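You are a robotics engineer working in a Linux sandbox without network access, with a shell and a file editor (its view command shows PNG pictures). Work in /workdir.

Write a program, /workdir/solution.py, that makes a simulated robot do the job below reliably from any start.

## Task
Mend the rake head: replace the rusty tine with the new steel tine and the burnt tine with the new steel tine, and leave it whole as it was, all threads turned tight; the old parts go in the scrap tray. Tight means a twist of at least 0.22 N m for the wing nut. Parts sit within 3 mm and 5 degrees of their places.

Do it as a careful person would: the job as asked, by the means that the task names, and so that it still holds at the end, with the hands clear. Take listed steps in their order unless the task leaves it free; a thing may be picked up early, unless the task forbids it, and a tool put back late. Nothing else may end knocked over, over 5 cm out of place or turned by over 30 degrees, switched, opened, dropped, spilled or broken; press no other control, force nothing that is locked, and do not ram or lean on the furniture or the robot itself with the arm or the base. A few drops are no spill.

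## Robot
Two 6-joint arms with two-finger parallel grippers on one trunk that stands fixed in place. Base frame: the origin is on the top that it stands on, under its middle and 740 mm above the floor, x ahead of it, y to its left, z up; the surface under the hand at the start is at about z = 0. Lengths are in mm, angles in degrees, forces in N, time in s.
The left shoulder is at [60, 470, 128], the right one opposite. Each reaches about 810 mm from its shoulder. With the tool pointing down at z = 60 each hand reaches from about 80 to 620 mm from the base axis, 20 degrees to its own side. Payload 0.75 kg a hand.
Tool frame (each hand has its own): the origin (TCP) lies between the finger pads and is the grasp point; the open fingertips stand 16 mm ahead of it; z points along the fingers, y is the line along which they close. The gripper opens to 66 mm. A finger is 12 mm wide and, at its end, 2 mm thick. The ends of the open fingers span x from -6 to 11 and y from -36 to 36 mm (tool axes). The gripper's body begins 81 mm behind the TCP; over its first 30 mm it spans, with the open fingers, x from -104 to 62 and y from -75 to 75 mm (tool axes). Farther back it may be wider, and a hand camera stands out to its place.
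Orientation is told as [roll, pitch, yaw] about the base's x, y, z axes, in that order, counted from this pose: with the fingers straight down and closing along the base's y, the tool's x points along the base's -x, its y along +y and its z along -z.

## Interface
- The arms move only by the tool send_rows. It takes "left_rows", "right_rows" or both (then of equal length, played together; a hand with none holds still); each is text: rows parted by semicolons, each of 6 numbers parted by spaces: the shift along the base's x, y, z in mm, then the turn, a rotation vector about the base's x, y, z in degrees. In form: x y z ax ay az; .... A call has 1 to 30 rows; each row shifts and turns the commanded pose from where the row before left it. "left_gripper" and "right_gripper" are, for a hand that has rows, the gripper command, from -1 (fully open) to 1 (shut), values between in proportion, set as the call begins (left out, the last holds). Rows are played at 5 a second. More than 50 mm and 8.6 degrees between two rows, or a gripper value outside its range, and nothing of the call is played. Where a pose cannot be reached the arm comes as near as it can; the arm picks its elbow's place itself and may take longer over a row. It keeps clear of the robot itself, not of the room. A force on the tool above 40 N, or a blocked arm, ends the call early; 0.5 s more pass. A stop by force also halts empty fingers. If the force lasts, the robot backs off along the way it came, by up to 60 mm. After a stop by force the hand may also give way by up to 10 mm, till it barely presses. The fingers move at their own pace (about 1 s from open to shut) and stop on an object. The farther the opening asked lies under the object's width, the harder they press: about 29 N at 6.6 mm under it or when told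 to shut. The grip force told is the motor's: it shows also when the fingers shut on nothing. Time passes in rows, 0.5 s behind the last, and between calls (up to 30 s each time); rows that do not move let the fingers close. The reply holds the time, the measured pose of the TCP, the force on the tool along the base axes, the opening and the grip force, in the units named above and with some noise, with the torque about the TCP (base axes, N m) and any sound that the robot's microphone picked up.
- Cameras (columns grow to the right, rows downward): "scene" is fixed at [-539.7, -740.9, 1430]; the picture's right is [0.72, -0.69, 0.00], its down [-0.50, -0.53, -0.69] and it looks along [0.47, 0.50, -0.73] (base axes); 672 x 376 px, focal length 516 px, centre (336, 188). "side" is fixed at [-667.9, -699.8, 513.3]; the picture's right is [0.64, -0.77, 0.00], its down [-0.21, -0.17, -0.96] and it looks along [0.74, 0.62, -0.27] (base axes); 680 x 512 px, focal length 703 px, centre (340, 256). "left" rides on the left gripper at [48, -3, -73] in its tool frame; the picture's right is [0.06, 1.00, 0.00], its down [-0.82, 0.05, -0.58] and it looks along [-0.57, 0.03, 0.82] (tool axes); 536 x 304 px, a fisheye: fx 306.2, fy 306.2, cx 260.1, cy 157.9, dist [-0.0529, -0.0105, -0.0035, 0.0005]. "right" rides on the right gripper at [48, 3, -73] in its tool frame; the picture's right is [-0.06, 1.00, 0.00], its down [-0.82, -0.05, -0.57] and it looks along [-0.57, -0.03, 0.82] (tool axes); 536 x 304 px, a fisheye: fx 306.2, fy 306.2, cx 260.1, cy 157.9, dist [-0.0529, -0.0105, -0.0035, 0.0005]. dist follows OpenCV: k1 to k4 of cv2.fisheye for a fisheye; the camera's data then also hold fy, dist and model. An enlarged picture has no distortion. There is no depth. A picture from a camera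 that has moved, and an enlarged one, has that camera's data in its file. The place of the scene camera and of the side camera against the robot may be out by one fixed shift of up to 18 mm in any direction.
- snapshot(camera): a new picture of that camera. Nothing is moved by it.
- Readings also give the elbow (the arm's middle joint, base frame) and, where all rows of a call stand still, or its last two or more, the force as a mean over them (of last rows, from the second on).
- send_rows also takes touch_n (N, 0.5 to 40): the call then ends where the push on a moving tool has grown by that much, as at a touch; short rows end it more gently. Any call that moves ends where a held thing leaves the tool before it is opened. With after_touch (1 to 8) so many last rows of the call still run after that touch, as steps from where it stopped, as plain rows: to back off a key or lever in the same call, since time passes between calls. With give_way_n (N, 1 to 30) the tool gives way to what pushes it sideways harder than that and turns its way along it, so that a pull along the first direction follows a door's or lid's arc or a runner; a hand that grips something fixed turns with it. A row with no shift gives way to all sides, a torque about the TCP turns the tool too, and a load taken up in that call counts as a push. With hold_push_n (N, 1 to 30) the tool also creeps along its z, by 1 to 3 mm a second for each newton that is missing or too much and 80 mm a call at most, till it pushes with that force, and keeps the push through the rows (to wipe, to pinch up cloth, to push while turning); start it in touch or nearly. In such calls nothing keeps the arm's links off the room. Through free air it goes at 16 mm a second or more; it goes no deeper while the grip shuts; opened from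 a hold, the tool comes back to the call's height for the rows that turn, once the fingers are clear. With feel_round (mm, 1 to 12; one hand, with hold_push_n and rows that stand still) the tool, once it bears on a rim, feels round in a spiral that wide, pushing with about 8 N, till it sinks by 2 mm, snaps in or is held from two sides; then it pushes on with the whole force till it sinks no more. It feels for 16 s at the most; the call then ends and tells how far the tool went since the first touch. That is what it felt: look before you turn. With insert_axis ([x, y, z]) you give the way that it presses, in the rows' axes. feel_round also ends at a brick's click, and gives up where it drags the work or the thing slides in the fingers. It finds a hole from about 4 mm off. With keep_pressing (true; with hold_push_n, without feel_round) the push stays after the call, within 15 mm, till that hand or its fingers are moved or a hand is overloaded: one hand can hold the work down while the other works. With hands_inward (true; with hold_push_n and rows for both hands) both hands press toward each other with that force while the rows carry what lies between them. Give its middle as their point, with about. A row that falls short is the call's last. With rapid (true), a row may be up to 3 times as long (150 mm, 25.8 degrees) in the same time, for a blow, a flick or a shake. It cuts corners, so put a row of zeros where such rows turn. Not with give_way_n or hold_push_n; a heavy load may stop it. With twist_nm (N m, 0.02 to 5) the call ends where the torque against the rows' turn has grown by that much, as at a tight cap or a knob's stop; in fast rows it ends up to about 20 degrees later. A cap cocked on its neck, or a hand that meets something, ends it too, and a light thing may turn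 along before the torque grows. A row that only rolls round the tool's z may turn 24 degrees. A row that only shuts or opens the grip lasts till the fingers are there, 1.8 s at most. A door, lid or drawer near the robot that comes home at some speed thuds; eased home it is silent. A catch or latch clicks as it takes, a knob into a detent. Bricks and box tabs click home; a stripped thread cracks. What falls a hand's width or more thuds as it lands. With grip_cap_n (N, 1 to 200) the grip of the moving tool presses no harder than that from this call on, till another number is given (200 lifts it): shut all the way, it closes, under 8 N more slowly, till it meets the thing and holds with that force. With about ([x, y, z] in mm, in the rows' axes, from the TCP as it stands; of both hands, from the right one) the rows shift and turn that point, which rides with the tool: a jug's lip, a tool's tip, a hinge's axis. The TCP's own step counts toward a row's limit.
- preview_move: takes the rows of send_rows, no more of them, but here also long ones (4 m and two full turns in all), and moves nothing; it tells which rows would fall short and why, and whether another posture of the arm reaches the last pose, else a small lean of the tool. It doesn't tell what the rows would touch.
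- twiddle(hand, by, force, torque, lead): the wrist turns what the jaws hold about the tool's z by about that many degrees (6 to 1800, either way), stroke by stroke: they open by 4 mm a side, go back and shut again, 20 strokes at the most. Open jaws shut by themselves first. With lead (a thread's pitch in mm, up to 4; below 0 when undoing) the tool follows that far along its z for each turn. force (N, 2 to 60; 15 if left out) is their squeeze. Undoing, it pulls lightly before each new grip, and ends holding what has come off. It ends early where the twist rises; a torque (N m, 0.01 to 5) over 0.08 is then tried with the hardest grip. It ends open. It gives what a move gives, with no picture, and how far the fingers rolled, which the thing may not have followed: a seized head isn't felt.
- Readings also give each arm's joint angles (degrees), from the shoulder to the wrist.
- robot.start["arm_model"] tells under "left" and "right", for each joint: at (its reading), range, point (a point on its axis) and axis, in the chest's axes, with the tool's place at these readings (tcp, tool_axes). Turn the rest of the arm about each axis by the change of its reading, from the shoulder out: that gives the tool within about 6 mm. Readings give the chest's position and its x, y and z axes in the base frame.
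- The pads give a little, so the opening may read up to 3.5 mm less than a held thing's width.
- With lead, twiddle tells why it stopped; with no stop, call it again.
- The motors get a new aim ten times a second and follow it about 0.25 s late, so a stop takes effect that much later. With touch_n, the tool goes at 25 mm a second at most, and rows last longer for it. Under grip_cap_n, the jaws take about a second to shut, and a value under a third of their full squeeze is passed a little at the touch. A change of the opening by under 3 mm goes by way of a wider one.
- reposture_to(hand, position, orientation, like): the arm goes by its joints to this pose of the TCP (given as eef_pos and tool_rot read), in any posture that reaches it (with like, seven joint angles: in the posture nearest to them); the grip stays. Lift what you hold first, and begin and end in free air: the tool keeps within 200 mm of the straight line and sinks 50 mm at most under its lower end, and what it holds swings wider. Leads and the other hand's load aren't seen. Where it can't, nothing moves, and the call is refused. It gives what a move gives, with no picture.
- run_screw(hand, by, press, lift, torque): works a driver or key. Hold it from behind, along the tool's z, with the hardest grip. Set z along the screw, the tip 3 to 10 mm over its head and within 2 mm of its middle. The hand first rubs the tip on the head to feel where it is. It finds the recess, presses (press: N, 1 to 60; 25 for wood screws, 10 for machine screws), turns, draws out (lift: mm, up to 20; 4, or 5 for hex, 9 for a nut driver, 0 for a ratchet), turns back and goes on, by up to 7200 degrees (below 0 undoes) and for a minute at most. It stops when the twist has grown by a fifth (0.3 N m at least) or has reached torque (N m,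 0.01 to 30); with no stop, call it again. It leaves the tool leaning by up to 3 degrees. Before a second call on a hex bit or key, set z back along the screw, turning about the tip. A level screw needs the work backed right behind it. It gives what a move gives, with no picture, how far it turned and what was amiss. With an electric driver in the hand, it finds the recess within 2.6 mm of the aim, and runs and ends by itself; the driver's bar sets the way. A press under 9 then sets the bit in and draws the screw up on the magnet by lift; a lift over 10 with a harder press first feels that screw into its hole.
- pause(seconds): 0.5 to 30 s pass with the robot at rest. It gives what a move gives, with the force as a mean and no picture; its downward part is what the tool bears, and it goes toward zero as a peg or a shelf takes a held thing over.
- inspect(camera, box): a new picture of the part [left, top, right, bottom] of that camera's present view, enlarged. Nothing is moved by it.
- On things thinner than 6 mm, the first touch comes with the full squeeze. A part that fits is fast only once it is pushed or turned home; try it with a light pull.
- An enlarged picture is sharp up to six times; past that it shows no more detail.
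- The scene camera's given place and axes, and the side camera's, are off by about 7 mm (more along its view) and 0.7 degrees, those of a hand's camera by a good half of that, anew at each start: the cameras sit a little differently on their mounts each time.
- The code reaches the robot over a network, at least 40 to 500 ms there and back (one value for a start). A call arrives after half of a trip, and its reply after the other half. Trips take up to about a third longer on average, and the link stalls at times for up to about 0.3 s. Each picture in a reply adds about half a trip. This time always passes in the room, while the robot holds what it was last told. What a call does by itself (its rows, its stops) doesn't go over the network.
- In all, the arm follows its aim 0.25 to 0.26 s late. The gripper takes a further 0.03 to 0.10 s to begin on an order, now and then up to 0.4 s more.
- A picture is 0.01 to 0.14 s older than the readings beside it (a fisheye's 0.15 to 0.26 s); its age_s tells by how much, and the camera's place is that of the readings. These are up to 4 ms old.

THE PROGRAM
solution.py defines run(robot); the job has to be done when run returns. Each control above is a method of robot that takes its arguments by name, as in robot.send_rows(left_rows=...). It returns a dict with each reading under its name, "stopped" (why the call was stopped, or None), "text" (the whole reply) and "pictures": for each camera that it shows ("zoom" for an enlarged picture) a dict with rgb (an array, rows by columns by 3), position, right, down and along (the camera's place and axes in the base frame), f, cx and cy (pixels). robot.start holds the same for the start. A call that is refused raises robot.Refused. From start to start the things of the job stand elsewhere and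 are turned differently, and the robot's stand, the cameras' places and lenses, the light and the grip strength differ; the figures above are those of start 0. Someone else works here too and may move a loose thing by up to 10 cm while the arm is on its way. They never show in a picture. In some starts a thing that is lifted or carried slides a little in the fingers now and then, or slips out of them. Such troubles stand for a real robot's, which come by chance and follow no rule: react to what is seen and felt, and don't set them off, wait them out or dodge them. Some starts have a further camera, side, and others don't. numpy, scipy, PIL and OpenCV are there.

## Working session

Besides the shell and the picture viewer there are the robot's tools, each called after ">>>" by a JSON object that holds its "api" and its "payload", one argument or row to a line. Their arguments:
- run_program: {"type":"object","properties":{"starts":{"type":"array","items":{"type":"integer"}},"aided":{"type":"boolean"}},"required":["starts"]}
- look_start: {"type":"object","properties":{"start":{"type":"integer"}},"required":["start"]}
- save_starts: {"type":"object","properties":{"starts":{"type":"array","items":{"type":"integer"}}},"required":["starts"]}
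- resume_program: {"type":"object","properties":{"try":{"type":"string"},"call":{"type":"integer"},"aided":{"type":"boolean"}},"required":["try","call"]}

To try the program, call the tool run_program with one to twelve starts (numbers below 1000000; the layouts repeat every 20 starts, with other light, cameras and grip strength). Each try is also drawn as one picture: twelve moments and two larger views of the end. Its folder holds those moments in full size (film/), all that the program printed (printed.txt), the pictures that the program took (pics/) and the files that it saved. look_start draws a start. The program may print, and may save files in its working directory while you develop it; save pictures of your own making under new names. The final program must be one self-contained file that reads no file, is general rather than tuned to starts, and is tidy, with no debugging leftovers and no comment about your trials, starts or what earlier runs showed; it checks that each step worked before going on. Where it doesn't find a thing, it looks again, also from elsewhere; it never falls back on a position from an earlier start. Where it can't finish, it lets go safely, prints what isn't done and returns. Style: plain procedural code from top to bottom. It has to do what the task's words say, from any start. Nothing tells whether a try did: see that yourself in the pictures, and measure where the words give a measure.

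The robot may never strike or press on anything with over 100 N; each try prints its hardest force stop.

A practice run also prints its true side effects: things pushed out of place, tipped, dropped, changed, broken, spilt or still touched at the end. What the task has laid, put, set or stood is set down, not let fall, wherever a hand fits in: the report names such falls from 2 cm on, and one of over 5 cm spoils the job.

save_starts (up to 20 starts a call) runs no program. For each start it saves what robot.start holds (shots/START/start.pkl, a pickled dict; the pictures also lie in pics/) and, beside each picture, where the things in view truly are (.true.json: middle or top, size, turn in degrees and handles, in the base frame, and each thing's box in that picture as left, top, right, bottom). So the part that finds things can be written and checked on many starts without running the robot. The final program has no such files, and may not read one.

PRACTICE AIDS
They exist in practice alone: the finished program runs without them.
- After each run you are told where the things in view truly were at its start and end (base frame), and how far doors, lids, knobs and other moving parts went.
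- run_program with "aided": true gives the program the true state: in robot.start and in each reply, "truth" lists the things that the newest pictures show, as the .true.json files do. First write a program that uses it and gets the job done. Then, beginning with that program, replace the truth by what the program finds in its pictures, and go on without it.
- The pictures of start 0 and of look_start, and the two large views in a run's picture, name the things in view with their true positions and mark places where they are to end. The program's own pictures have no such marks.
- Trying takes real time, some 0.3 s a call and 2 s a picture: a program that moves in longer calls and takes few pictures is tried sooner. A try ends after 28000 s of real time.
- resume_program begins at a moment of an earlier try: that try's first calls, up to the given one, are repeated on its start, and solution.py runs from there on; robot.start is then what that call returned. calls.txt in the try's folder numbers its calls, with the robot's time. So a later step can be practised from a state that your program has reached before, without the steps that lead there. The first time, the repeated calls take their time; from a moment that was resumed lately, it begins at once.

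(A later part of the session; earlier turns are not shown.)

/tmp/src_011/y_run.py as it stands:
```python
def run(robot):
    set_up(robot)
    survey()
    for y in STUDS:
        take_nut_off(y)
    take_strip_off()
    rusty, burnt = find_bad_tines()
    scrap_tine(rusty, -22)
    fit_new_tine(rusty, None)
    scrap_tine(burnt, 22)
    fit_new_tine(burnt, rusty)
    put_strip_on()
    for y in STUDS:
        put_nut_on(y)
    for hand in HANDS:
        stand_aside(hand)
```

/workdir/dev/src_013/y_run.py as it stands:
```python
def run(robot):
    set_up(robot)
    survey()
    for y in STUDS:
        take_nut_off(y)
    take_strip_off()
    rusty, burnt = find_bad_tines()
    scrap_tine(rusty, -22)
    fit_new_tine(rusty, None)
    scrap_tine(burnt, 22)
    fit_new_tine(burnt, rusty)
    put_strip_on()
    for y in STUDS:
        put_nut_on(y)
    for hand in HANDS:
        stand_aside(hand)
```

```bash
cd /workdir; cat src/d_move.py src/y_run.py
```

```text
# ---------------------------------------------------------------- moving

def send(plans, **options):
    """Plays a list of commanded poses for each hand in the plans; returns why that stopped early, or None.

    After a stop the robot aims so that each arm, sagging as it does, stays where it is.
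    """
    jumps = {hand: gap(ARM[hand]['command'], poses[0]) for hand, poses in plans.items()}
    count = int(max(max(norm(jump[:3]) / 48, norm(jump[3:]) / 8.4) for jump in jumps.values())) + 1
    plans = {hand: [frame(ARM[hand]['command'][:3, 3] + jump[:3] * f, rot(jump[3:] * f) @ ARM[hand]['command'][:3, :3])
                    for f in np.arange(1, count) / count] + plans[hand] for hand, jump in jumps.items()}
    for first in range(0, max(map(len, plans.values())), 30):
        parts = {hand: poses[first:first + 30] for hand, poses in plans.items()}
        rows = {hand + '_rows': '; '.join(' '.join('%.3f' % value for value in gap(a, b))
                                          for a, b in zip([ARM[hand]['command']] + part, part))
                for hand, part in parts.items()}
        reading = WORLD['robot'].send_rows(**rows, **options)
        take_reading(reading)
        stopped = reading['stopped'] or ('out of reach' if 'out of reach' in reading['text'] else None)
        for hand, part in parts.items():
            angles = ARM[hand]['angles']
            ARM[hand]['command'] = kinematics(hand, angles + friction(hand, angles)[0])[0] if stopped else part[-1]
            ARM[hand]['friction_cov'] += np.diag(np.square(FRICTION_DRIFT)) * (100 if stopped else 1)
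        if stopped:
            return stopped
    return None


def true_angles(hand):
    return ARM[hand]['angles'] + joint_errors(hand, ARM[hand]['angles'])


def lag_of(hand):
    """How far each joint stands behind its command."""
    arm = ARM[hand]
    aim = angles_for(hand, arm['command'], arm['angles'])
    return np.zeros(6) if aim is None else aim - arm['angles']


def sag_terms(hand, angles):
    pose, twists = kinematics(hand, angles)
    shifts = np.linalg.inv(jacobian(twists, pose[:3, 3]))[:, :3]
    return np.hstack([np.eye(6), np.diag(levers(hand, angles)), shifts.clip(-.6, .6)])


def friction(hand, angles):
    """Each joint's sag at these angles and its dead band, as learnt from the moves so far."""
    return sag_terms(hand, angles) @ ARM[hand]['friction'][6:], ARM[hand]['friction'][:6].clip(.05)


def learn_friction(hand, way):
    """Learns from the lag of the joints that last turned a known way, or that lag more than was thought possible."""
    arm, lag = ARM[hand], lag_of(hand)
    sag, band = friction(hand, arm['angles'])
    way = np.where(way == 0, np.sign(lag - sag) * (np.abs(lag - sag) > band), way)
    terms, cov = np.hstack([np.diag(way), sag_terms(hand, arm['angles'])])[way != 0], arm['friction_cov']
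    noise = np.diag(np.square([.08, .12, .15, .12, .15, .15])[way != 0])
    gain = cov @ terms.T @ np.linalg.inv(terms @ cov @ terms.T + noise)
    arm['friction'] = arm['friction'] + gain @ (lag[way != 0] - terms @ arm['friction']).clip(-1, 1)
    arm['friction_cov'] = cov - gain @ terms @ cov


def realign(hand):
    """Begins afresh with an arm's friction, and sets the robot's aim to one that is known and leaves the arm where it is."""
    arm, robot = ARM[hand], WORLD['robot']
    arm.update(friction=np.array(FRICTION_GUESS, float), friction_cov=np.diag(np.square(FRICTION_SPREAD)))
    aim = kinematics(hand, arm['angles'] + friction(hand, arm['angles'])[0])[0]
    orientation = Rotation.from_matrix(aim[:3, :3] @ DOWN).as_euler('xyz', degrees=True)
    with suppress(robot.Refused):
        take_reading(robot.reposture_to(hand=hand, position=aim[:3, 3].tolist(), orientation=orientation.tolist(),
                                        like=reading_of(hand, 'joint angles')))
        arm['command'] = aim


def commands(hand, path):
    """The poses to command for a path of true angles, each joint led by its friction; and how each ends up turning."""
    angles, true = ARM[hand]['angles'], true_angles(hand)
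    sag, band = friction(hand, angles)
    most = 1 + np.maximum(1, .35 / band)
    ahead, error = ((lag_of(hand) - sag) / band).clip(-most, most), joint_errors(hand, true)
    poses, last, run = [], angles, np.zeros(6)
    for target in path:
        target = angles + target - true - joint_errors(hand, target) + error
        way = np.sign(target - last) * (np.abs(target - last) > .015)
        ahead = np.where((way != 0) & (ahead * way < .7), way * .95, ahead)
        run = np.where(run * way < 0, 0, run) + target - last
        poses.append(kinematics(hand, target + friction(hand, target)[0] + band * ahead)[0])
        last = target
    return poses + poses[-1:], np.sign(run) * (np.abs(run) > 1)


def follow(paths, free=False, **options):
    """Takes each hand's joints along its path of true angles; in free air that teaches their friction."""
    count, plans, ways = max(3, *map(len, paths.values())), {}, {}
    before = {hand: ARM[hand]['angles'] for hand in paths}
    for hand, path in paths.items():
        knots = np.linspace(0, len(path), count + 1)[1:]
        even = [np.interp(knots, range(len(path) + 1), joint) for joint in np.transpose([true_angles(hand), *path])]
        plans[hand], ways[hand] = commands(hand, np.transpose(even))
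    stopped = send(plans, **options)
    if free and any(reading_of(hand, 'force')[2] > 14 for hand in paths):
        stopped = stopped or 'a hand bears on something'
    for hand in paths if free and not stopped else ():
        moved = ARM[hand]['angles'] - before[hand]
        learn_friction(hand, np.sign(moved) * (np.abs(moved) > .08) if count == 3 else ways[hand])
    return stopped


def relaxed(hand):
    """The command under which the large joints neither push nor pull."""
    angles = ARM[hand]['angles']
    return kinematics(hand, angles + np.r_[friction(hand, angles)[0][:3], lag_of(hand)[3:]])[0]


def press_depth(hand):
    """How far a hand may aim beyond a surface to bear on it lightly: the nearer its shoulder, the stiffer it is."""
    return min(8, 1.5 + 4 * (norm((pose_of(hand)[:3, 3] - ARM[hand]['points'][0])[:2]) / 430) ** 3)


def jaws(opening, *hands):
    return {hand + '_gripper': 1 - opening / 33 for hand in hands}


def grip(opening, *hands):
    """Eases the arms, then opens or shuts their hands."""
    send({hand: [relaxed(hand)] for hand in hands})
    send({hand: [ARM[hand]['command']] for hand in hands}, **jaws(opening, *hands))


def within_limits(hand, angles):
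    if angles is None:
        return False
    low, high = ARM[hand]['limits'].T
    read = angles - WORLD['state'][ARM[hand]['slot']][6:12]
    return bool(np.all((read > low + [3, 3, 25, 3, 3, 3]) & (read < high - 3)))


def posture_for(hand, goal):
    """The joint angles, elbow up, at which a hand reaches a pose, or None."""
    arm = ARM[hand]
    seed = np.array([0, 15, 85, 0, 80, 0.])
    ahead, wanted = (point - arm['points'][0] for point in (kinematics(hand, seed)[0][:3, 3], goal[:3, 3]))
    seed[0] = (np.arctan2(wanted[1], wanted[0]) - np.arctan2(ahead[1], ahead[0])) / RAD * arm['axes'][0, 2]
    seed[5] = gap(kinematics(hand, seed)[0], goal)[3:] @ kinematics(hand, seed)[1][3:, 5]
    angles = angles_for(hand, goal, seed)
    angles = None if angles is None else (angles + 180) % 360 - 180
    return angles if within_limits(hand, angles) else None


def straight(hand, angles, goal, speed):
    """The joint angles along a straight line to a goal, rolling the way that the wrist allows, or None."""
    start = kinematics(hand, angles)[0]
    across = np.cross(start[:3, 2], goal[:3, 2])
    swing = unit(across) * np.arctan2(norm(across), start[:3, 2] @ goal[:3, 2]) / RAD
    short, shift = rotvec(start[:3, :3].T @ rot(-swing) @ goal[:3, :3])[2], goal[:3, 3] - start[:3, 3]
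    for roll in (short, short - 360 * np.sign(short)):
        path, count = [angles], int(max(norm(shift) / speed, np.hypot(norm(swing), roll) / 6.5)) + 1
        for f in np.arange(1, count + 1) / count:
            pose = frame(start[:3, 3] + shift * f, rot(swing * f) @ start[:3, :3] @ rot(UP * roll * f))
            path.append(angles_for(hand, pose, path[-1]))
            if not within_limits(hand, path[-1]):
                break
        else:
            return path[1:]
    return None


def route(hand, goals, speed):
    path = [true_angles(hand)]
    for goal in goals:
        leg = straight(hand, path[-1], goal, speed)
        if leg is None:
            return None
        path += leg
    return path[1:]


def require(condition, complaint):
    if not condition:
        raise RuntimeError(complaint)


def move(*goals, speed=12, **options):
    """Moves hands in straight lines; each goal holds a true pose for each of them. Returns why it stopped, or None."""
    paths = {hand: route(hand, [goal[hand] for goal in goals], speed) for hand in goals[0]}
    require(all(paths.values()), 'a hand cannot reach its goal')
    return follow(paths, **options)


def lift(height, *hands, speed=12):
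    return move({hand: raised(pose_of(hand), height) for hand in hands}, speed=speed)


def correction(hand, goal, point, tolerance):
    """The angles that bring a point of the tool to where it is in the goal, by the wrist if that will do; or None."""
    angles = true_angles(hand)
    pose, twists = kinematics(hand, angles)
    error = np.r_[apply(goal, point) - apply(pose, point), gap(pose, goal)[3:]]
    if norm(error[:2]) < tolerance and abs(error[2]) < 1 + tolerance and norm(error[3:5]) < 1 + tolerance and abs(error[5]) < max(1.2, 2 * tolerance):
        return None
    step = np.zeros(6)
    joints, rows = ([3, 4, 5], [0, 1, 5]) if abs(error[2]) < .8 + tolerance else ([1, 3, 4, 5], [0, 1, 2, 5])
    effect = jacobian(twists, apply(pose, point))
    step[joints] = np.linalg.solve(effect[np.ix_(rows, joints)], error[rows])
    if norm((error - effect @ step)[3:5]) < 1.2 and norm(error[:3]) < 8 and abs(error[5]) < 15:
        return [angles + step]
    path = route(hand, [goal], 12)
    require(path, 'a hand cannot reach its goal')
    return path


def settle(goals, point=(0, 0, 0), tolerance=.6):
    """Brings each hand exactly to its goal, as judged at a point of the tool."""
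    for _ in range(6):
        paths = {hand: path for hand, goal in goals.items() if (path := correction(hand, goal, point, tolerance))}
        if not paths:
            break
        require(not follow(paths, free=True), 'a hand met something')


def set_down(goals):
    """Lowers hands till what they hold has just reached the table."""
    for _ in range(3):
        if move({hand: raised(goal, -1) for hand, goal in goals.items()}, speed=4) or all(
                pose_of(hand)[2, 3] < goal[2, 3] + 2.5 or reading_of(hand, 'force')[2] > 8 for hand, goal in goals.items()):
            break


def plumb(goals):
    """The poses right below the hands at the heights of their goals, which keeps what settling has gained."""
    return {hand: raised(pose_of(hand), goal[2, 3] - pose_of(hand)[2, 3]) for hand, goal in goals.items()}


def feel_down(goals, pressing):
    """Lowers the pressing hands to their goals, bearing lightly; returns whether they got there.

    While they are held up, all the hands feel round in widening circles.
    """
    short = lambda hand: pose_of(hand)[2, 3] - goals[hand][2, 3]
    radius = 0
    for _ in range(18):
        most = max(map(short, pressing))
        if most < 1.5 or radius > 7:
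            break
        aims = {hand: raised(goal, (max(short(hand) - 1.5, 0) - press_depth(hand)) * (hand in pressing)) for hand, goal in goals.items()}
        circle = [rot(UP * angle)[0] * radius for angle in range(0, 361, 30)] if radius else []
        if move(*[{hand: frame(shift) @ aim for hand, aim in aims.items()} for shift in circle + [UP * 0]], speed=3):
            break
        radius = 0 if max(map(short, pressing)) < most - 1.5 else max(radius + .8, 1.8)
    return most < 1.5


def load_of(hand):
    """Points on a hand and on what it carries, in the tool's frame."""
    into = inverse(pose_of(hand))
    return np.vstack([apply(into @ pose_of(name), thing['shape']['hull']) for name, thing in THING.items()
                      if carrier_of(name) == hand and len(thing['shape']['hull'])])


def obstacles(hand, leave_out=()):
    return solids([name for name in THING if carrier_of(name) == hand] + list(leave_out)).values()


def rise_clear(hand):
    """Lifts a hand straight up, as far as it reaches, till it and its load are clear of all things."""
    load, bodies = load_of(hand), obstacles(hand)
    for _ in range(9):
        if distance_to(bodies, apply(pose_of(hand), load)).min() < 8 and route(hand, [raised(pose_of(hand), 15)], 7):
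            lift(15, hand, speed=7)


def resting_pose(hand):
    """A place high up on a hand's own side, out of the other's way."""
    return frame((260, 340 * side_of(hand), 290), DOWN)


def travel(hand, goal, speed=35, **options):
    """Takes a hand through free air to a goal, by the simplest way that keeps clear of all things."""
    start, load, bodies = pose_of(hand), load_of(hand), obstacles(hand)
    margin = min(20, *(distance_to(bodies, apply(pose, load)).min() - 1.5 for pose in (start, goal)))
    stay, back, home, ways = frame(), frame((-80, 0, 0)), frame((30, 110 * side_of(hand), 0)), []
    at_least = lambda pose, height: raised(pose, max(0, height - pose[2, 3]))
    for first, last in ((stay, stay), (back, stay), (stay, back), (home, stay), (stay, home), (back, back), (home, home)):
        for height in (0, 170, 210, 250, 300):
            leave, arrive = at_least(start, height), at_least(goal, height)
            ways.append([start, leave, first @ leave, last @ arrive, arrive, goal])
    ways += [[start, leave, resting_pose(hand), arrive, goal]
             for leave in (at_least(start, 210), start, back @ start) for arrive in (at_least(goal, 210), goal, back @ goal)]
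    best = (-1, None)
    for way in ways:
        path = route(hand, [b for a, b in zip(way, way[1:-1]) if norm(gap(a, b)) > 1] + [goal], speed)
        if path:
            poses = [kinematics(hand, a + (b - a) * f)[0] for a, b in zip(path, path[1:]) for f in (0, .5)] + [goal]
            best = max(best, (min(distance_to(bodies, apply(pose, load)).min() for pose in poses), path), key=lambda b: b[0])
            if best[0] >= margin:
                break
    room, path = best
    require(path and room >= min(margin, 5), 'the %s hand has no free way' % hand)
    require(not follow({hand: path}, free=True, **options), 'the %s hand was stopped on its way' % hand)


def roll(hand, degrees, opening, press=0, pace=23, **options):
    """Sets the jaws, then turns the last joint alone, anticlockwise from above, while aiming so much lower."""
    start, count = ARM[hand]['command'], int(abs(degrees) / pace) + 1
    poses = [start @ frame(rotation=rot(-UP * degrees * f)) for f in np.linspace(0, 1, count + 1)]
    pressed = [start, *(raised(pose, -press) for pose in poses), poses[-1]]
    return send({hand: pressed if press else poses}, **jaws(opening, hand), **options)


# ---------------------------------------------------------------- the job

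def laden(hand):
    """Whether the jaws are shut on something thicker than a stud."""
    return gripping(hand) and opening_of(hand) > 8.5


def back_off(hand):
    if pose_of(hand)[2, 3] < 185 and route(hand, [raised(pose_of(hand), 35)], 7):
        lift(35, hand, speed=7)
    rise_clear(hand)


def regain_footing():
    """After a trouble: notes what has left the jaws, lets go of what is not being carried, and backs off."""
    for hand in HANDS:
        unsettle(hand, 2)
    if 'left end' in THING:
        if all(holds(hand, STRIP_END) for hand in HANDS):
            return
        note('strip', STRIP, None, carried_strip())
        lose('strip')
        for hand in HANDS:
            if holds(hand, STRIP_END):
                move({hand: raised(pose_of(hand), STRIP_GRIP - pose_of(hand)[2, 3])}, speed=5, touch_n=12)
        let_go_of_strip()
    for hand in HANDS:
        for name in carried_by(hand):
            if laden(hand):
                back_off(hand)
            if not holds(hand, THING[name]['shape']):
                if laden(hand):
                    lower_and_release(hand)
                lose(name)
        if not carried_by(hand):
            grip(np.clip(opening_of(hand) + 16, TINE_OPEN, 66), hand)
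            back_off(hand)
        realign(hand)


def attempt(step, *arguments):
    """Runs a step; after a trouble it is taken up again from the state that things are in then."""
    for tries in range(10):
        try:
            if tries:
                regain_footing()
            return step(*arguments)
        except Exception as trouble:
            complaint = str(trouble)
            print('trouble:', complaint)
    raise RuntimeError(complaint)


def empty_hands():
    regain_footing()
    if 'left end' in THING:
        lay_strip_down()
    for hand in HANDS:
        for name in carried_by(hand):
            (park_nut if THING[name]['shape'] is NUT else lay_tine_aside)(hand, name)


def withdraw():
    grip(66, *HANDS)
    for hand in HANDS:
        stand_aside(hand)


def mend(to_do):
    """Does the job, and strikes each of its stages off the list when that is done."""
    attempt(survey)
    for y in STUDS:
        attempt(take_nut_off, y)
    attempt(take_strip_off)
    rusty, burnt = attempt(find_bad_tines)
    hand = nearest_hand(pose_of('block')[:3, 3])

    attempt(scrap_tine, 'rusty tine', 22)
    attempt(fit_tine, hand, 'first new tine', rusty)
    to_do.pop(0)

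    attempt(scrap_tine, 'burnt tine', -22)
    if lean_at(hand, burnt) <= 14:
        attempt(fit_tine, hand, 'second new tine', burnt)
    else:  # the hand at the block is too far from this hole, so the other one passes the first tine on
        attempt(fit_tine, other(hand), 'first new tine', burnt)
        attempt(fit_tine, hand, 'second new tine', rusty)
    to_do.pop(0)

    attempt(put_strip_on)
    to_do.pop(0)
    for y in STUDS:
        attempt(put_nut_on, y)
    to_do.pop(0)


def run(robot):
    to_do = ['replacing the rusty tine', 'replacing the burnt tine', 'putting the keeper strip back', 'tightening the wing nuts']
    set_up(robot)
    with suppress(RuntimeError):
        mend(to_do)
    with suppress(RuntimeError):
        attempt(empty_hands)
    with suppress(RuntimeError):
        attempt(withdraw)
    print('Not done: %s.' % ', '.join(to_do) if to_do else 'The rake head is mended.')
```

```bash
cd /workdir; cat src/f_nuts.py src/g_strip.py
```

```text
# ---------------------------------------------------------------- the wing nuts

NUT_OPEN = 54   # the opening that clears the wings
NUT_GRIP = 21   # the TCP's height over the nut's foot
WING_TIPS = 14  # their height over it
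THREAD = 8.4    # how far a nut rises before it is off the thread


def nut_grasps(nut):
    """The tool's poses with the jaws at a nut's wing tips, those most nearly along its axis first."""
    pose = pose_of(nut)
    place, point = apply(pose, UP * WING_TIPS), UP * (NUT_GRIP - WING_TIPS)
    if tilt_of(pose) > 45:
        place[2], point = lowest(NUT, pose) + 8, PINCH
    grasps = [pointing_down(place + UP * lean / 16, yaw_of(pose) + flip, lean) @ frame(-point)
              for lean in ((0, 25, 50) if whereabouts(nut) == 'table' else [0]) for flip in (0, 180)]
    return sorted(grasps, key=lambda grasp: grasp[:3, 2] @ pose[:3, 2])


def nearest_nut_grasp(hand, nut, height=0):
    return backed(nearest_pose(hand, nut_grasps(nut)), height)


def nut_height(nut):
    return (inverse(pose_of('rake')) @ pose_of(nut))[2, 3] - NUT_SEAT


def see_nut(view, nut):
    """Finds a nut near its noted place, at any heading; on its stud it also tells the filter where the rake is."""
    start = pose_of(nut)
    guesses = [upright(start[:3, 3], yaw) @ frame(rotation=start[:3, :3]) for yaw in range(0, 180, 30)]
    if whereabouts(nut) != 'rake':
        return see(view, nut, guesses, [2.5, 2.5, 2, 3, 3, 10])
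    pose = spot(view, NUT, guesses, [2.5, 2.5, 1.5, 0, 0, 10])
    if pose is not None:
        confirm(view, nut, (0, 0, 0), pose[:3, 3], 1.5)
        THING[nut]['pose'] = THING[nut]['pose'] @ upright((0, 0, 0), yaw_of(pose) - yaw_of(start))
    return pose is not None


def see_held_nut(view, nut):
    hand = view['hand']
    guesses = [pose_of(hand) @ pose for pose in pitched(THING[nut]['pose'], WING_TIPS, (0, 15, -15, 30, -30, 45, -45))]
    require(holds(hand, NUT) and see(view, nut, guesses, [2, .7, 2.5, 2, 6, 6]), 'a wing nut does not show in the jaws')


def find_nut(nut):
    if whereabouts(nut) == 'lost':
        poses = [upright((0, nut[1], NUT_SEAT + height), yaw) for height in (8, 4, 0) for yaw in range(0, 180, 30)]
        find_again(nut, STEEL, [('rake', poses, -1)])
        loosen(nut, [0, 0, 1, 0, 0, 0])


def reach_round_nut(hand, nut, grasp):
    """Brings the open jaws from above to either side of a nut's wing tips."""
    stand_aside(other(hand))
    travel(hand, backed(grasp, 45), **jaws(NUT_OPEN, hand))
    expect(nut, see_nut(look(hand), nut), 'a wing nut is not where it was')
    settle({hand: nearest_nut_grasp(hand, nut, 28)}, tolerance=1.5)
    require(not move({hand: nearest_nut_grasp(hand, nut, 1)}, speed=7, free=True), 'a hand met something at a wing nut')
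    centre_on_nut(hand, nut)


def centre_on_nut(hand, nut):
    loosen('rake', [.3, .3, .05, 0, 0, .05])
    expect(nut, see_nut(look(hand), nut), 'a wing nut does not show between the jaws')
    settle({hand: nearest_nut_grasp(hand, nut)}, tolerance=.7)


def wrist_roll(hand, angles=None):
    """The last joint's angle, counted anticlockwise from above."""
    angles = ARM[hand]['angles'] if angles is None else angles
    return angles[5] * np.sign(kinematics(hand, angles)[1][5, 5])


def rolled_most_nearly(hand, poses, degrees):
    rolls = [(abs(wrist_roll(hand, angles) - degrees), k) for k, pose in enumerate(poses)
             if (angles := posture_for(hand, pose)) is not None]
    require(rolls, 'a stud is out of reach')
    return poses[min(rolls)[1]]


def reach_round_stud(hand, nut, way):
    """Brings the open jaws round a nut on its stud, with the wrist wound up for turning it that way."""
    reach_round_nut(hand, nut, rolled_most_nearly(hand, nut_grasps(nut), -60 * way))


def stroke(hand, nut, way, **options):
    """Grips a nut and turns it as far as the wrist's quarter turn that way; returns why that stopped early, or None."""
    send({hand: [relaxed(hand)]})
    before = wrist_roll(hand)
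    stopped = roll(hand, way * max(90 - way * before, 5), 0, **options)
    turned = (wrist_roll(hand) - before) * (opening_of(hand) > 30)
    rise = np.clip(PITCH * turned / 360, -max(nut_height(nut), 0), max(THREAD + 1 - nut_height(nut), 0))
    THING[nut]['pose'] = THING[nut]['pose'] @ upright(UP * rise, turned)
    loosen(nut, [0, 0, .15 if way > 0 else .4, 0, 0, 0])
    return stopped


def swing_back(hand, nut, way, look_again):
    """Opens the jaws, turns them back by half a turn if the wrist allows that, and centres them on the nut anew.

    Jaws that have slipped off the wing tips come down on the nut afresh.
    """
    if not holds(hand, NUT):
        grip(NUT_OPEN, hand)
        lift(35, hand)
        return reach_round_stud(hand, nut, way)
    roll(hand, -way * 180 * (way * wrist_roll(hand) > 20), NUT_OPEN)
    if look_again:
        centre_on_nut(hand, nut)
    else:
        settle({hand: nearest_nut_grasp(hand, nut)}, tolerance=1.8)


def unscrew(hand, nut):
    """Turns a nut off its stud and lifts it clear."""
    reach_round_stud(hand, nut, 1)
    risen = nut_height(nut)
    for count in range(1, 30):
        before = nut_height(nut)
        stroke(hand, nut, 1)
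        risen += nut_height(nut) - before
        if holds(hand, NUT) and (risen > THREAD or nut_height(nut) > THREAD + .8) and lift_nut(hand, nut):
            return
        swing_back(hand, nut, 1, count in (1, 4, 8) or risen > THREAD - .7)
    require(False, 'a wing nut does not come off')


def lift_nut(hand, nut):
    """Pulls lightly at a nut and lifts it if it is off the thread; else leaves the hand where it was."""
    start, pull = pose_of(hand), 3 + press_depth(hand)
    lift(pull, hand, speed=3)
    if pose_of(hand)[2, 3] - start[2, 3] < .4 * pull:
        move({hand: start}, speed=5)
        return False
    note(nut, NUT, hand, frame(UP * NUT_GRIP, DOWN))
    move({hand: raised(start, 32)}, speed=8)
    see_held_nut(look(hand), nut)
    return True


def standing_pose(nut, place, yaw):
    """The tool's pose that sets the nut in it on the table, as nearly upright as the hand may lean there."""
    held = THING[nut]['pose']
    tool = pointing_down((0, 0, 0), yaw, np.clip(pitch_of(held), -40, 45))
    return frame(place - [*(tool @ held)[:2, 3], lowest(NUT, tool @ held)]) @ tool


def park_nut(hand, nut):
    """Stands the nut in the hand on the table, or else lays it so that it can be taken from its top next."""
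    stand_aside(other(hand))
    place, held = parking_place(hand, on_rake(nut[1], 0)), THING[nut]['pose']
    tools = [standing_pose(nut, place, yaw) for yaw in range(0, 360, 30)]
    if abs(pitch_of(held)) > 65:
        regrasps = [pointing_down(place + UP * 20, heading(-(tool @ held)[:, 2]), 50) for tool in tools]
        tools = [tool for tool, regrasp in zip(tools, regrasps)
                 if best_pose(hand, [regrasp], clear=110) is not None and room_at(hand, regrasp, ()) > 10] or tools
    tool = best_pose(hand, tools)
    require(tool is not None, 'there is no room to put a wing nut down')
    travel(hand, raised(tool, 40))
    see_held_nut(look(hand), nut)
    tool = standing_pose(nut, place, yaw_of(tool))
    settle({hand: raised(tool, 14)}, tolerance=2)
    set_down({hand: tool})
    require(holds(hand, NUT), 'a wing nut has left the jaws')
    grip(NUT_OPEN, hand)
    put(nut, None, upright(pose_of(nut)[:3, 3] * [1, 1, 0], yaw_of(pose_of(nut))))
    lift(40, hand)
    expect(nut, see_nut(look(hand), nut) and tilt_of(pose_of(nut)) < 15, 'a wing nut does not stand where it was put')


def pick_up_nut(hands, nut):
    """Takes a loose nut, with the first of these hands if that can be."""
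    alike = 1 if tilt_of(pose_of(nut)) > 45 else 2
    hand, grasp = grasp_for(hands, nut, np.reshape(nut_grasps(nut), (-1, alike, 4, 4)), NUT_OPEN)
    reach_round_nut(hand, nut, grasp)
    close_on(hand, nut, inverse(nearest_nut_grasp(hand, nut)) @ pose_of(nut))
    move({hand: backed(pose_of(hand), 45)})
    see_held_nut(look(hand), nut)


def take_nut_off(y):
    hand, nut = nearest_hand(on_rake(y, 0)), ('nut', y)
    find_nut(nut)
    if whereabouts(nut) == 'rake':
        unscrew(hand, nut)
    elif whereabouts(nut) == 'table':
        pick_up_nut([hand, other(hand)], nut)
    park_nut(whereabouts(nut), nut)


def slip_nut_over(hand, nut, y):
    """Brings the nut in the hand over a stud, lowers it onto the start of the thread and lets go."""
    above = on_rake(y, STUD_TOP + 24 + NUT_GRIP)
    stand_aside(other(hand))
    travel(hand, rolled_most_nearly(hand, [pointing_down(above, yaw) for yaw in range(0, 360, 15)], 90))
    see_held_nut(look(hand), nut)
    yaw, beside = yaw_of(pose_of(nut)), -13 * pose_of(hand)[:3, 0] * [1, 1, 0]
    at = lambda height, shift=0: {hand: carried_to(hand, nut, upright(on_rake(y, STUD_TOP + height) + shift, yaw))}
    foot = lambda: in_hand(hand, nut)[:3, 3]
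    settle(at(10, beside), foot(), 2)
    view = look(hand)
    see_held_nut(view, nut)
    require(anchor(view, 'rake', STUD, (0, y, STUD_TOP), NUT_SEAT), 'a stud does not show')
    settle(at(9), foot(), 1.5)
    settle(at(4.5), foot(), .5)
    feel_down(plumb(at(-5)), [hand])
    for degrees in (-30, 30, 0):
        see_held_nut(look(hand), nut)
        offset = pose_of(nut)[:3, 3] - on_rake(y, STUD_TOP)
        if offset[2] < -3 and norm(offset[:2]) < 3.5 and tilt_of(pose_of(nut)) < 10:
            grip(NUT_OPEN, hand)
            seated = upright((0, y, NUT_SEAT + 8), yaw_of(pose_of(nut)) - yaw_of(pose_of('rake')))
            return note(nut, NUT, 'rake', seated, [0, 0, 1, 0, 0, 0])
        roll(hand, degrees, 0)
    require(False, 'a wing nut does not go onto its stud')


def twist_of(hand):
    return reading_of(hand, 'wrist_torque')[2]


def tighten(hand, idle):
    """Turns on by small steps while the twist rises; returns whether it came safely over what the task asks."""
    twists = [0]
    while holds(hand, NUT) and np.mean(twists[-2:]) < .31 and max(.02 * len(twists) - .05, max(twists) - .12) < max(twists[-2:]):
        roll(hand, -3, 0)
        twists.append(twist_of(hand) - idle)
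    fingers_clear = pose_of(hand)[2, 3] > on_rake(0, NUT_SEAT)[2] + 17
    return fingers_clear and max(twists) > .27


def run_down(hand, nut):
    """Turns a nut down its stud and tightens it; returns whether it came tight."""
    idle, near = [.1], False  # the twists that the wrist's own friction gives
    for count in range(1, 26):
        near = near or nut_height(nut) < 1.7
        care = dict(pace=8, twist_nm=.13) if near else dict(twist_nm=.3)
        stopped = stroke(hand, nut, -1, press=(press_depth(hand) + 2) * (nut_height(nut) > 6.5), **care)
        if stopped and tighten(hand, np.median(idle)):
            return True
        if stopped or not holds(hand, NUT):
            near = True
        elif not near:
            idle.append(twist_of(hand))
        swing_back(hand, nut, -1, count % 3 == 1 or near)
    return False


def sits_true(nut):
    """Whether a nut is held by both wing tips and nearly along the fingers."""
    held = THING[nut]['pose']
    return tilt_of(held) > 165 and abs(held[1, 2]) < .08 and held[2, 3] > NUT_GRIP - 3.5


def put_nut_on(y):
    hand, nut = nearest_hand(on_rake(y, 0)), ('nut', y)
    find_nut(nut)
    if whereabouts(nut) == 'table':
        pick_up_nut([hand, other(hand)], nut)
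    if whereabouts(nut) in HANDS and not (whereabouts(nut) == hand and sits_true(nut)):
        park_nut(whereabouts(nut), nut)
        pick_up_nut([hand], nut)
    if whereabouts(nut) == hand:
        slip_nut_over(hand, nut, y)
        centre_on_nut(hand, nut)
    else:
        reach_round_stud(hand, nut, -1)
    tight = run_down(hand, nut)
    grip(NUT_OPEN, hand)
    lift(35, hand)
    expect(nut, see_nut(look(hand), nut), 'a wing nut does not show on its stud')
    stuck = nut_height(nut) > 3.5
    if stuck:
        unscrew(hand, nut)
    require(tight and not stuck, 'a wing nut did not come tight on its stud')


# ---------------------------------------------------------------- the keeper strip, which both hands carry by its ends

STRIP_OPEN = 46
STRIP_GRIP = 20  # the TCP's height over the strip's underside
END_HOLE = STUDS[-1]


def strip_grasps(pose, half=END_HOLE):
    """Each tool's pose at its end hole of a strip at this pose, with the camera looking inward."""
    return {hand: pointing_down(apply(pose, (0, half * side_of(hand), STRIP_GRIP)), yaw_of(pose) - 90 * side_of(hand))
            for hand in HANDS}


def strip_at(pose):
    """Each tool's pose with which the carried strip is at this pose."""
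    grasps = strip_grasps(pose, norm(gap(pose_of('left end'), pose_of('right end'))[:3]) / 2)
    return {hand: grasps[hand] @ frame(UP * STRIP_GRIP - in_hand(hand, hand + ' end')[:3, 3]) for hand in HANDS}


def carried_strip():
    """The level pose of the carried strip."""
    left, right = (pose_of(hand + ' end')[:3, 3] for hand in HANDS)
    return upright((left + right) / 2, heading(left - right) - 90)


def strip_level(height):
    """The pose right above or below the carried strip at a height of the rake."""
    return raised(carried_strip(), on_rake(0, height)[2] - carried_strip()[2, 3])


def see_strip(hand):
    """Finds a hand's end of the strip: by its edges, and by its end hole or the stud in that."""
    y = END_HOLE * side_of(hand)
    if whereabouts('strip') == 'rake':
        view = look(hand)
        return strip_on_rake(view) and anchor(view, 'rake', STUD, (0, y, STUD_TOP), NUT_SEAT)
    view = look(hand, needed=['strip'])
    return view['good'] and anchor(view, 'strip', STRIP_HOLE, (0, y, STRIP_HEIGHT))


def strip_on_rake(view):
    points = apply(pose_of('rake'), [(x, y, NUT_SEAT) for x in (-9, 9) for y in range(-195, 196, 5)])
    return share_in(view, GREEN, points[norm(points - view['pose'][:3, 3]).argsort()[:50]]) > .7


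def find_strip():
    """Finds the lost strip, on the rake or on the table."""
    last = pose_of('strip')[:3, 3]
    if strip_on_rake(look_down_on('left', on_rake(100, 0), 250)):
        return note('strip', STRIP, 'rake', frame(UP * STRIP_SEAT), [.5, .5, .1, 0, 0, .15])
    for view in views_round(last):
        before, seen = memory(), search(view, 'strip', STRIP, np.arange(-60, 61, 2))
        if seen is not None:
            note('strip', STRIP, None, seen, [50, 50, 0, 0, 0, 20])
            if best_fit(view, ['strip'], [seen @ frame((0, y, 0)) for y in (0, -16, 16, -32, 32)]):
                return
        recall(before)
    require(False, 'the keeper strip is nowhere to be seen')


def see_held_strip(hand):
    """Finds anew how a hand holds its end of the strip; returns the picture."""
    loosen(hand + ' end', [.3, 1.5, 1.5, 1.5, .7, .5])
    view = look(hand, needed=[hand + ' end'])
    seen = anchor(view, hand + ' end', STRIP_HOLE, (0, 0, STRIP_HEIGHT)) or view['good']
    require(holds(hand, STRIP_END) and seen, 'the keeper strip does not show in the jaws')
    return view


def pick_up_strip():
    if whereabouts('strip') == 'lost':
        find_strip()
    loosen('strip', [.5, .5, 0, 0, 0, .15] if whereabouts('strip') == 'rake' else [2, 2, 0, 0, 0, 1])
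    for hand in HANDS:
        travel(hand, raised(strip_grasps(pose_of('strip'))[hand], 45), **jaws(STRIP_OPEN, hand))
        expect('strip', see_strip(hand), 'the keeper strip is not where it was')
    settle(strip_grasps(raised(pose_of('strip'), 26)), tolerance=1.5)
    require(not move(strip_grasps(pose_of('strip')), speed=7, free=True), 'a hand met something at the keeper strip')
    expect('strip', all([see_strip(hand) for hand in HANDS]), 'the keeper strip is not between the jaws')
    settle(strip_grasps(pose_of('strip')))
    grip(0, *HANDS)
    expect('strip', all(holds(hand, STRIP_END) for hand in HANDS), 'the jaws missed the keeper strip')
    for hand in HANDS:
        end = pose_of('strip') @ upright((0, END_HOLE * side_of(hand), 0), 90 + 90 * side_of(hand))
        note(hand + ' end', STRIP_END, hand, inverse(pose_of(hand)) @ end, [1, 1, 1, 0, 0, 0])
    lose('strip')
    require(not lift(42, *HANDS, speed=4), 'the keeper strip does not come up')
    for hand in HANDS:
        see_held_strip(hand)


def carry_strip(*poses):
    """Carries the strip through some level poses, turning it by small steps."""
    stops = [carried_strip()]
    for pose in poses:
        start, step = stops[-1], gap(stops[-1], pose)
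        count = int(abs(step[5]) / 5) + 1
        stops += [upright(start[:3, 3] + step[:3] * f, yaw_of(start) + step[5] * f) for f in np.arange(1, count + 1) / count]
    require(not move(*map(strip_at, stops[1:]), speed=16), 'the keeper strip was stopped on its way')


def let_go_of_strip():
    grip(STRIP_OPEN, *HANDS)
    for hand in HANDS:
        del THING[hand + ' end']
    lift(45, *HANDS)


def raise_strip():
    """Lifts the carried strip straight up till it is higher than the studs."""
    for _ in range(3):
        if min(pose_of(hand + ' end')[2, 3] for hand in HANDS) < on_rake(0, STUD_TOP + 6)[2]:
            require(not move(strip_at(strip_level(STUD_TOP + 14)), speed=7), 'the keeper strip does not come up')


def lay_strip_down():
    place = strip_place()
    raise_strip()
    carry_strip(raised(place, STUD_TOP + 14), raised(place, 25))
    for hand in HANDS:
        see_held_strip(hand)
    set_down(strip_at(place))
    require(all(holds(hand, STRIP_END) for hand in HANDS), 'the keeper strip has left the jaws')
    note('strip', STRIP, None, place, [3, 3, 0, 0, 0, 1])
    let_go_of_strip()
    expect('strip', all([see_strip(hand) for hand in HANDS]), 'the keeper strip does not lie where it was put')


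def take_strip_off():
    if 'left end' not in THING:
        pick_up_strip()
    lay_strip_down()


def thread_strip():
    """Lowers the strip over the studs, one end first, which then guides the other; returns whether it got down."""
    first = min(HANDS, key=press_depth)
    goals = strip_at(pose_of('rake') @ frame(UP * (STUD_TOP - 5)))
    if not feel_down({hand: raised(goal, 13 * (hand != first)) for hand, goal in goals.items()}, [first]):
        return False
    for height in (STUD_TOP - 6, STUD_TOP - 15, STRIP_SEAT + 2.5):
        if not feel_down(strip_at(strip_level(height)), HANDS):
            return False
    move({hand: raised(pose_of(hand), -press_depth(hand) - 1.5) for hand in HANDS}, speed=3)
    for hand in HANDS:
        see_held_strip(hand)
    offsets = np.array([pose_of(hand + ' end')[:3, 3] - on_rake(END_HOLE * side_of(hand), STRIP_SEAT) for hand in HANDS])
    return offsets[:, 2].max() < 4 and norm(offsets[:, :2]).max() < 6


def put_strip_on():
    if 'left end' not in THING:
        pick_up_strip()
    over = lambda x, height: pose_of('rake') @ frame((x, 0, STUD_TOP + height))
    raise_strip()
    carry_strip(over(-45, 14))
    loosen('rake', [.4, .4, .05, 0, 0, .08])
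    for hand in HANDS:
        anchor(see_held_strip(hand), 'rake', STUD, (0, END_HOLE * side_of(hand), STUD_TOP), STRIP_SEAT)
    carry_strip(over(0, 12))
    for hand in HANDS:
        see_held_strip(hand)
    settle(strip_at(over(0, 7)), UP * STRIP_GRIP)
    require(thread_strip(), 'the keeper strip does not go over the studs')
    note('strip', STRIP, 'rake', frame(UP * STRIP_SEAT), [.5, .5, .1, 0, 0, .15])
    let_go_of_strip()
    expect('strip', all([see_strip(hand) for hand in HANDS]), 'the keeper strip does not lie on the tines')
```

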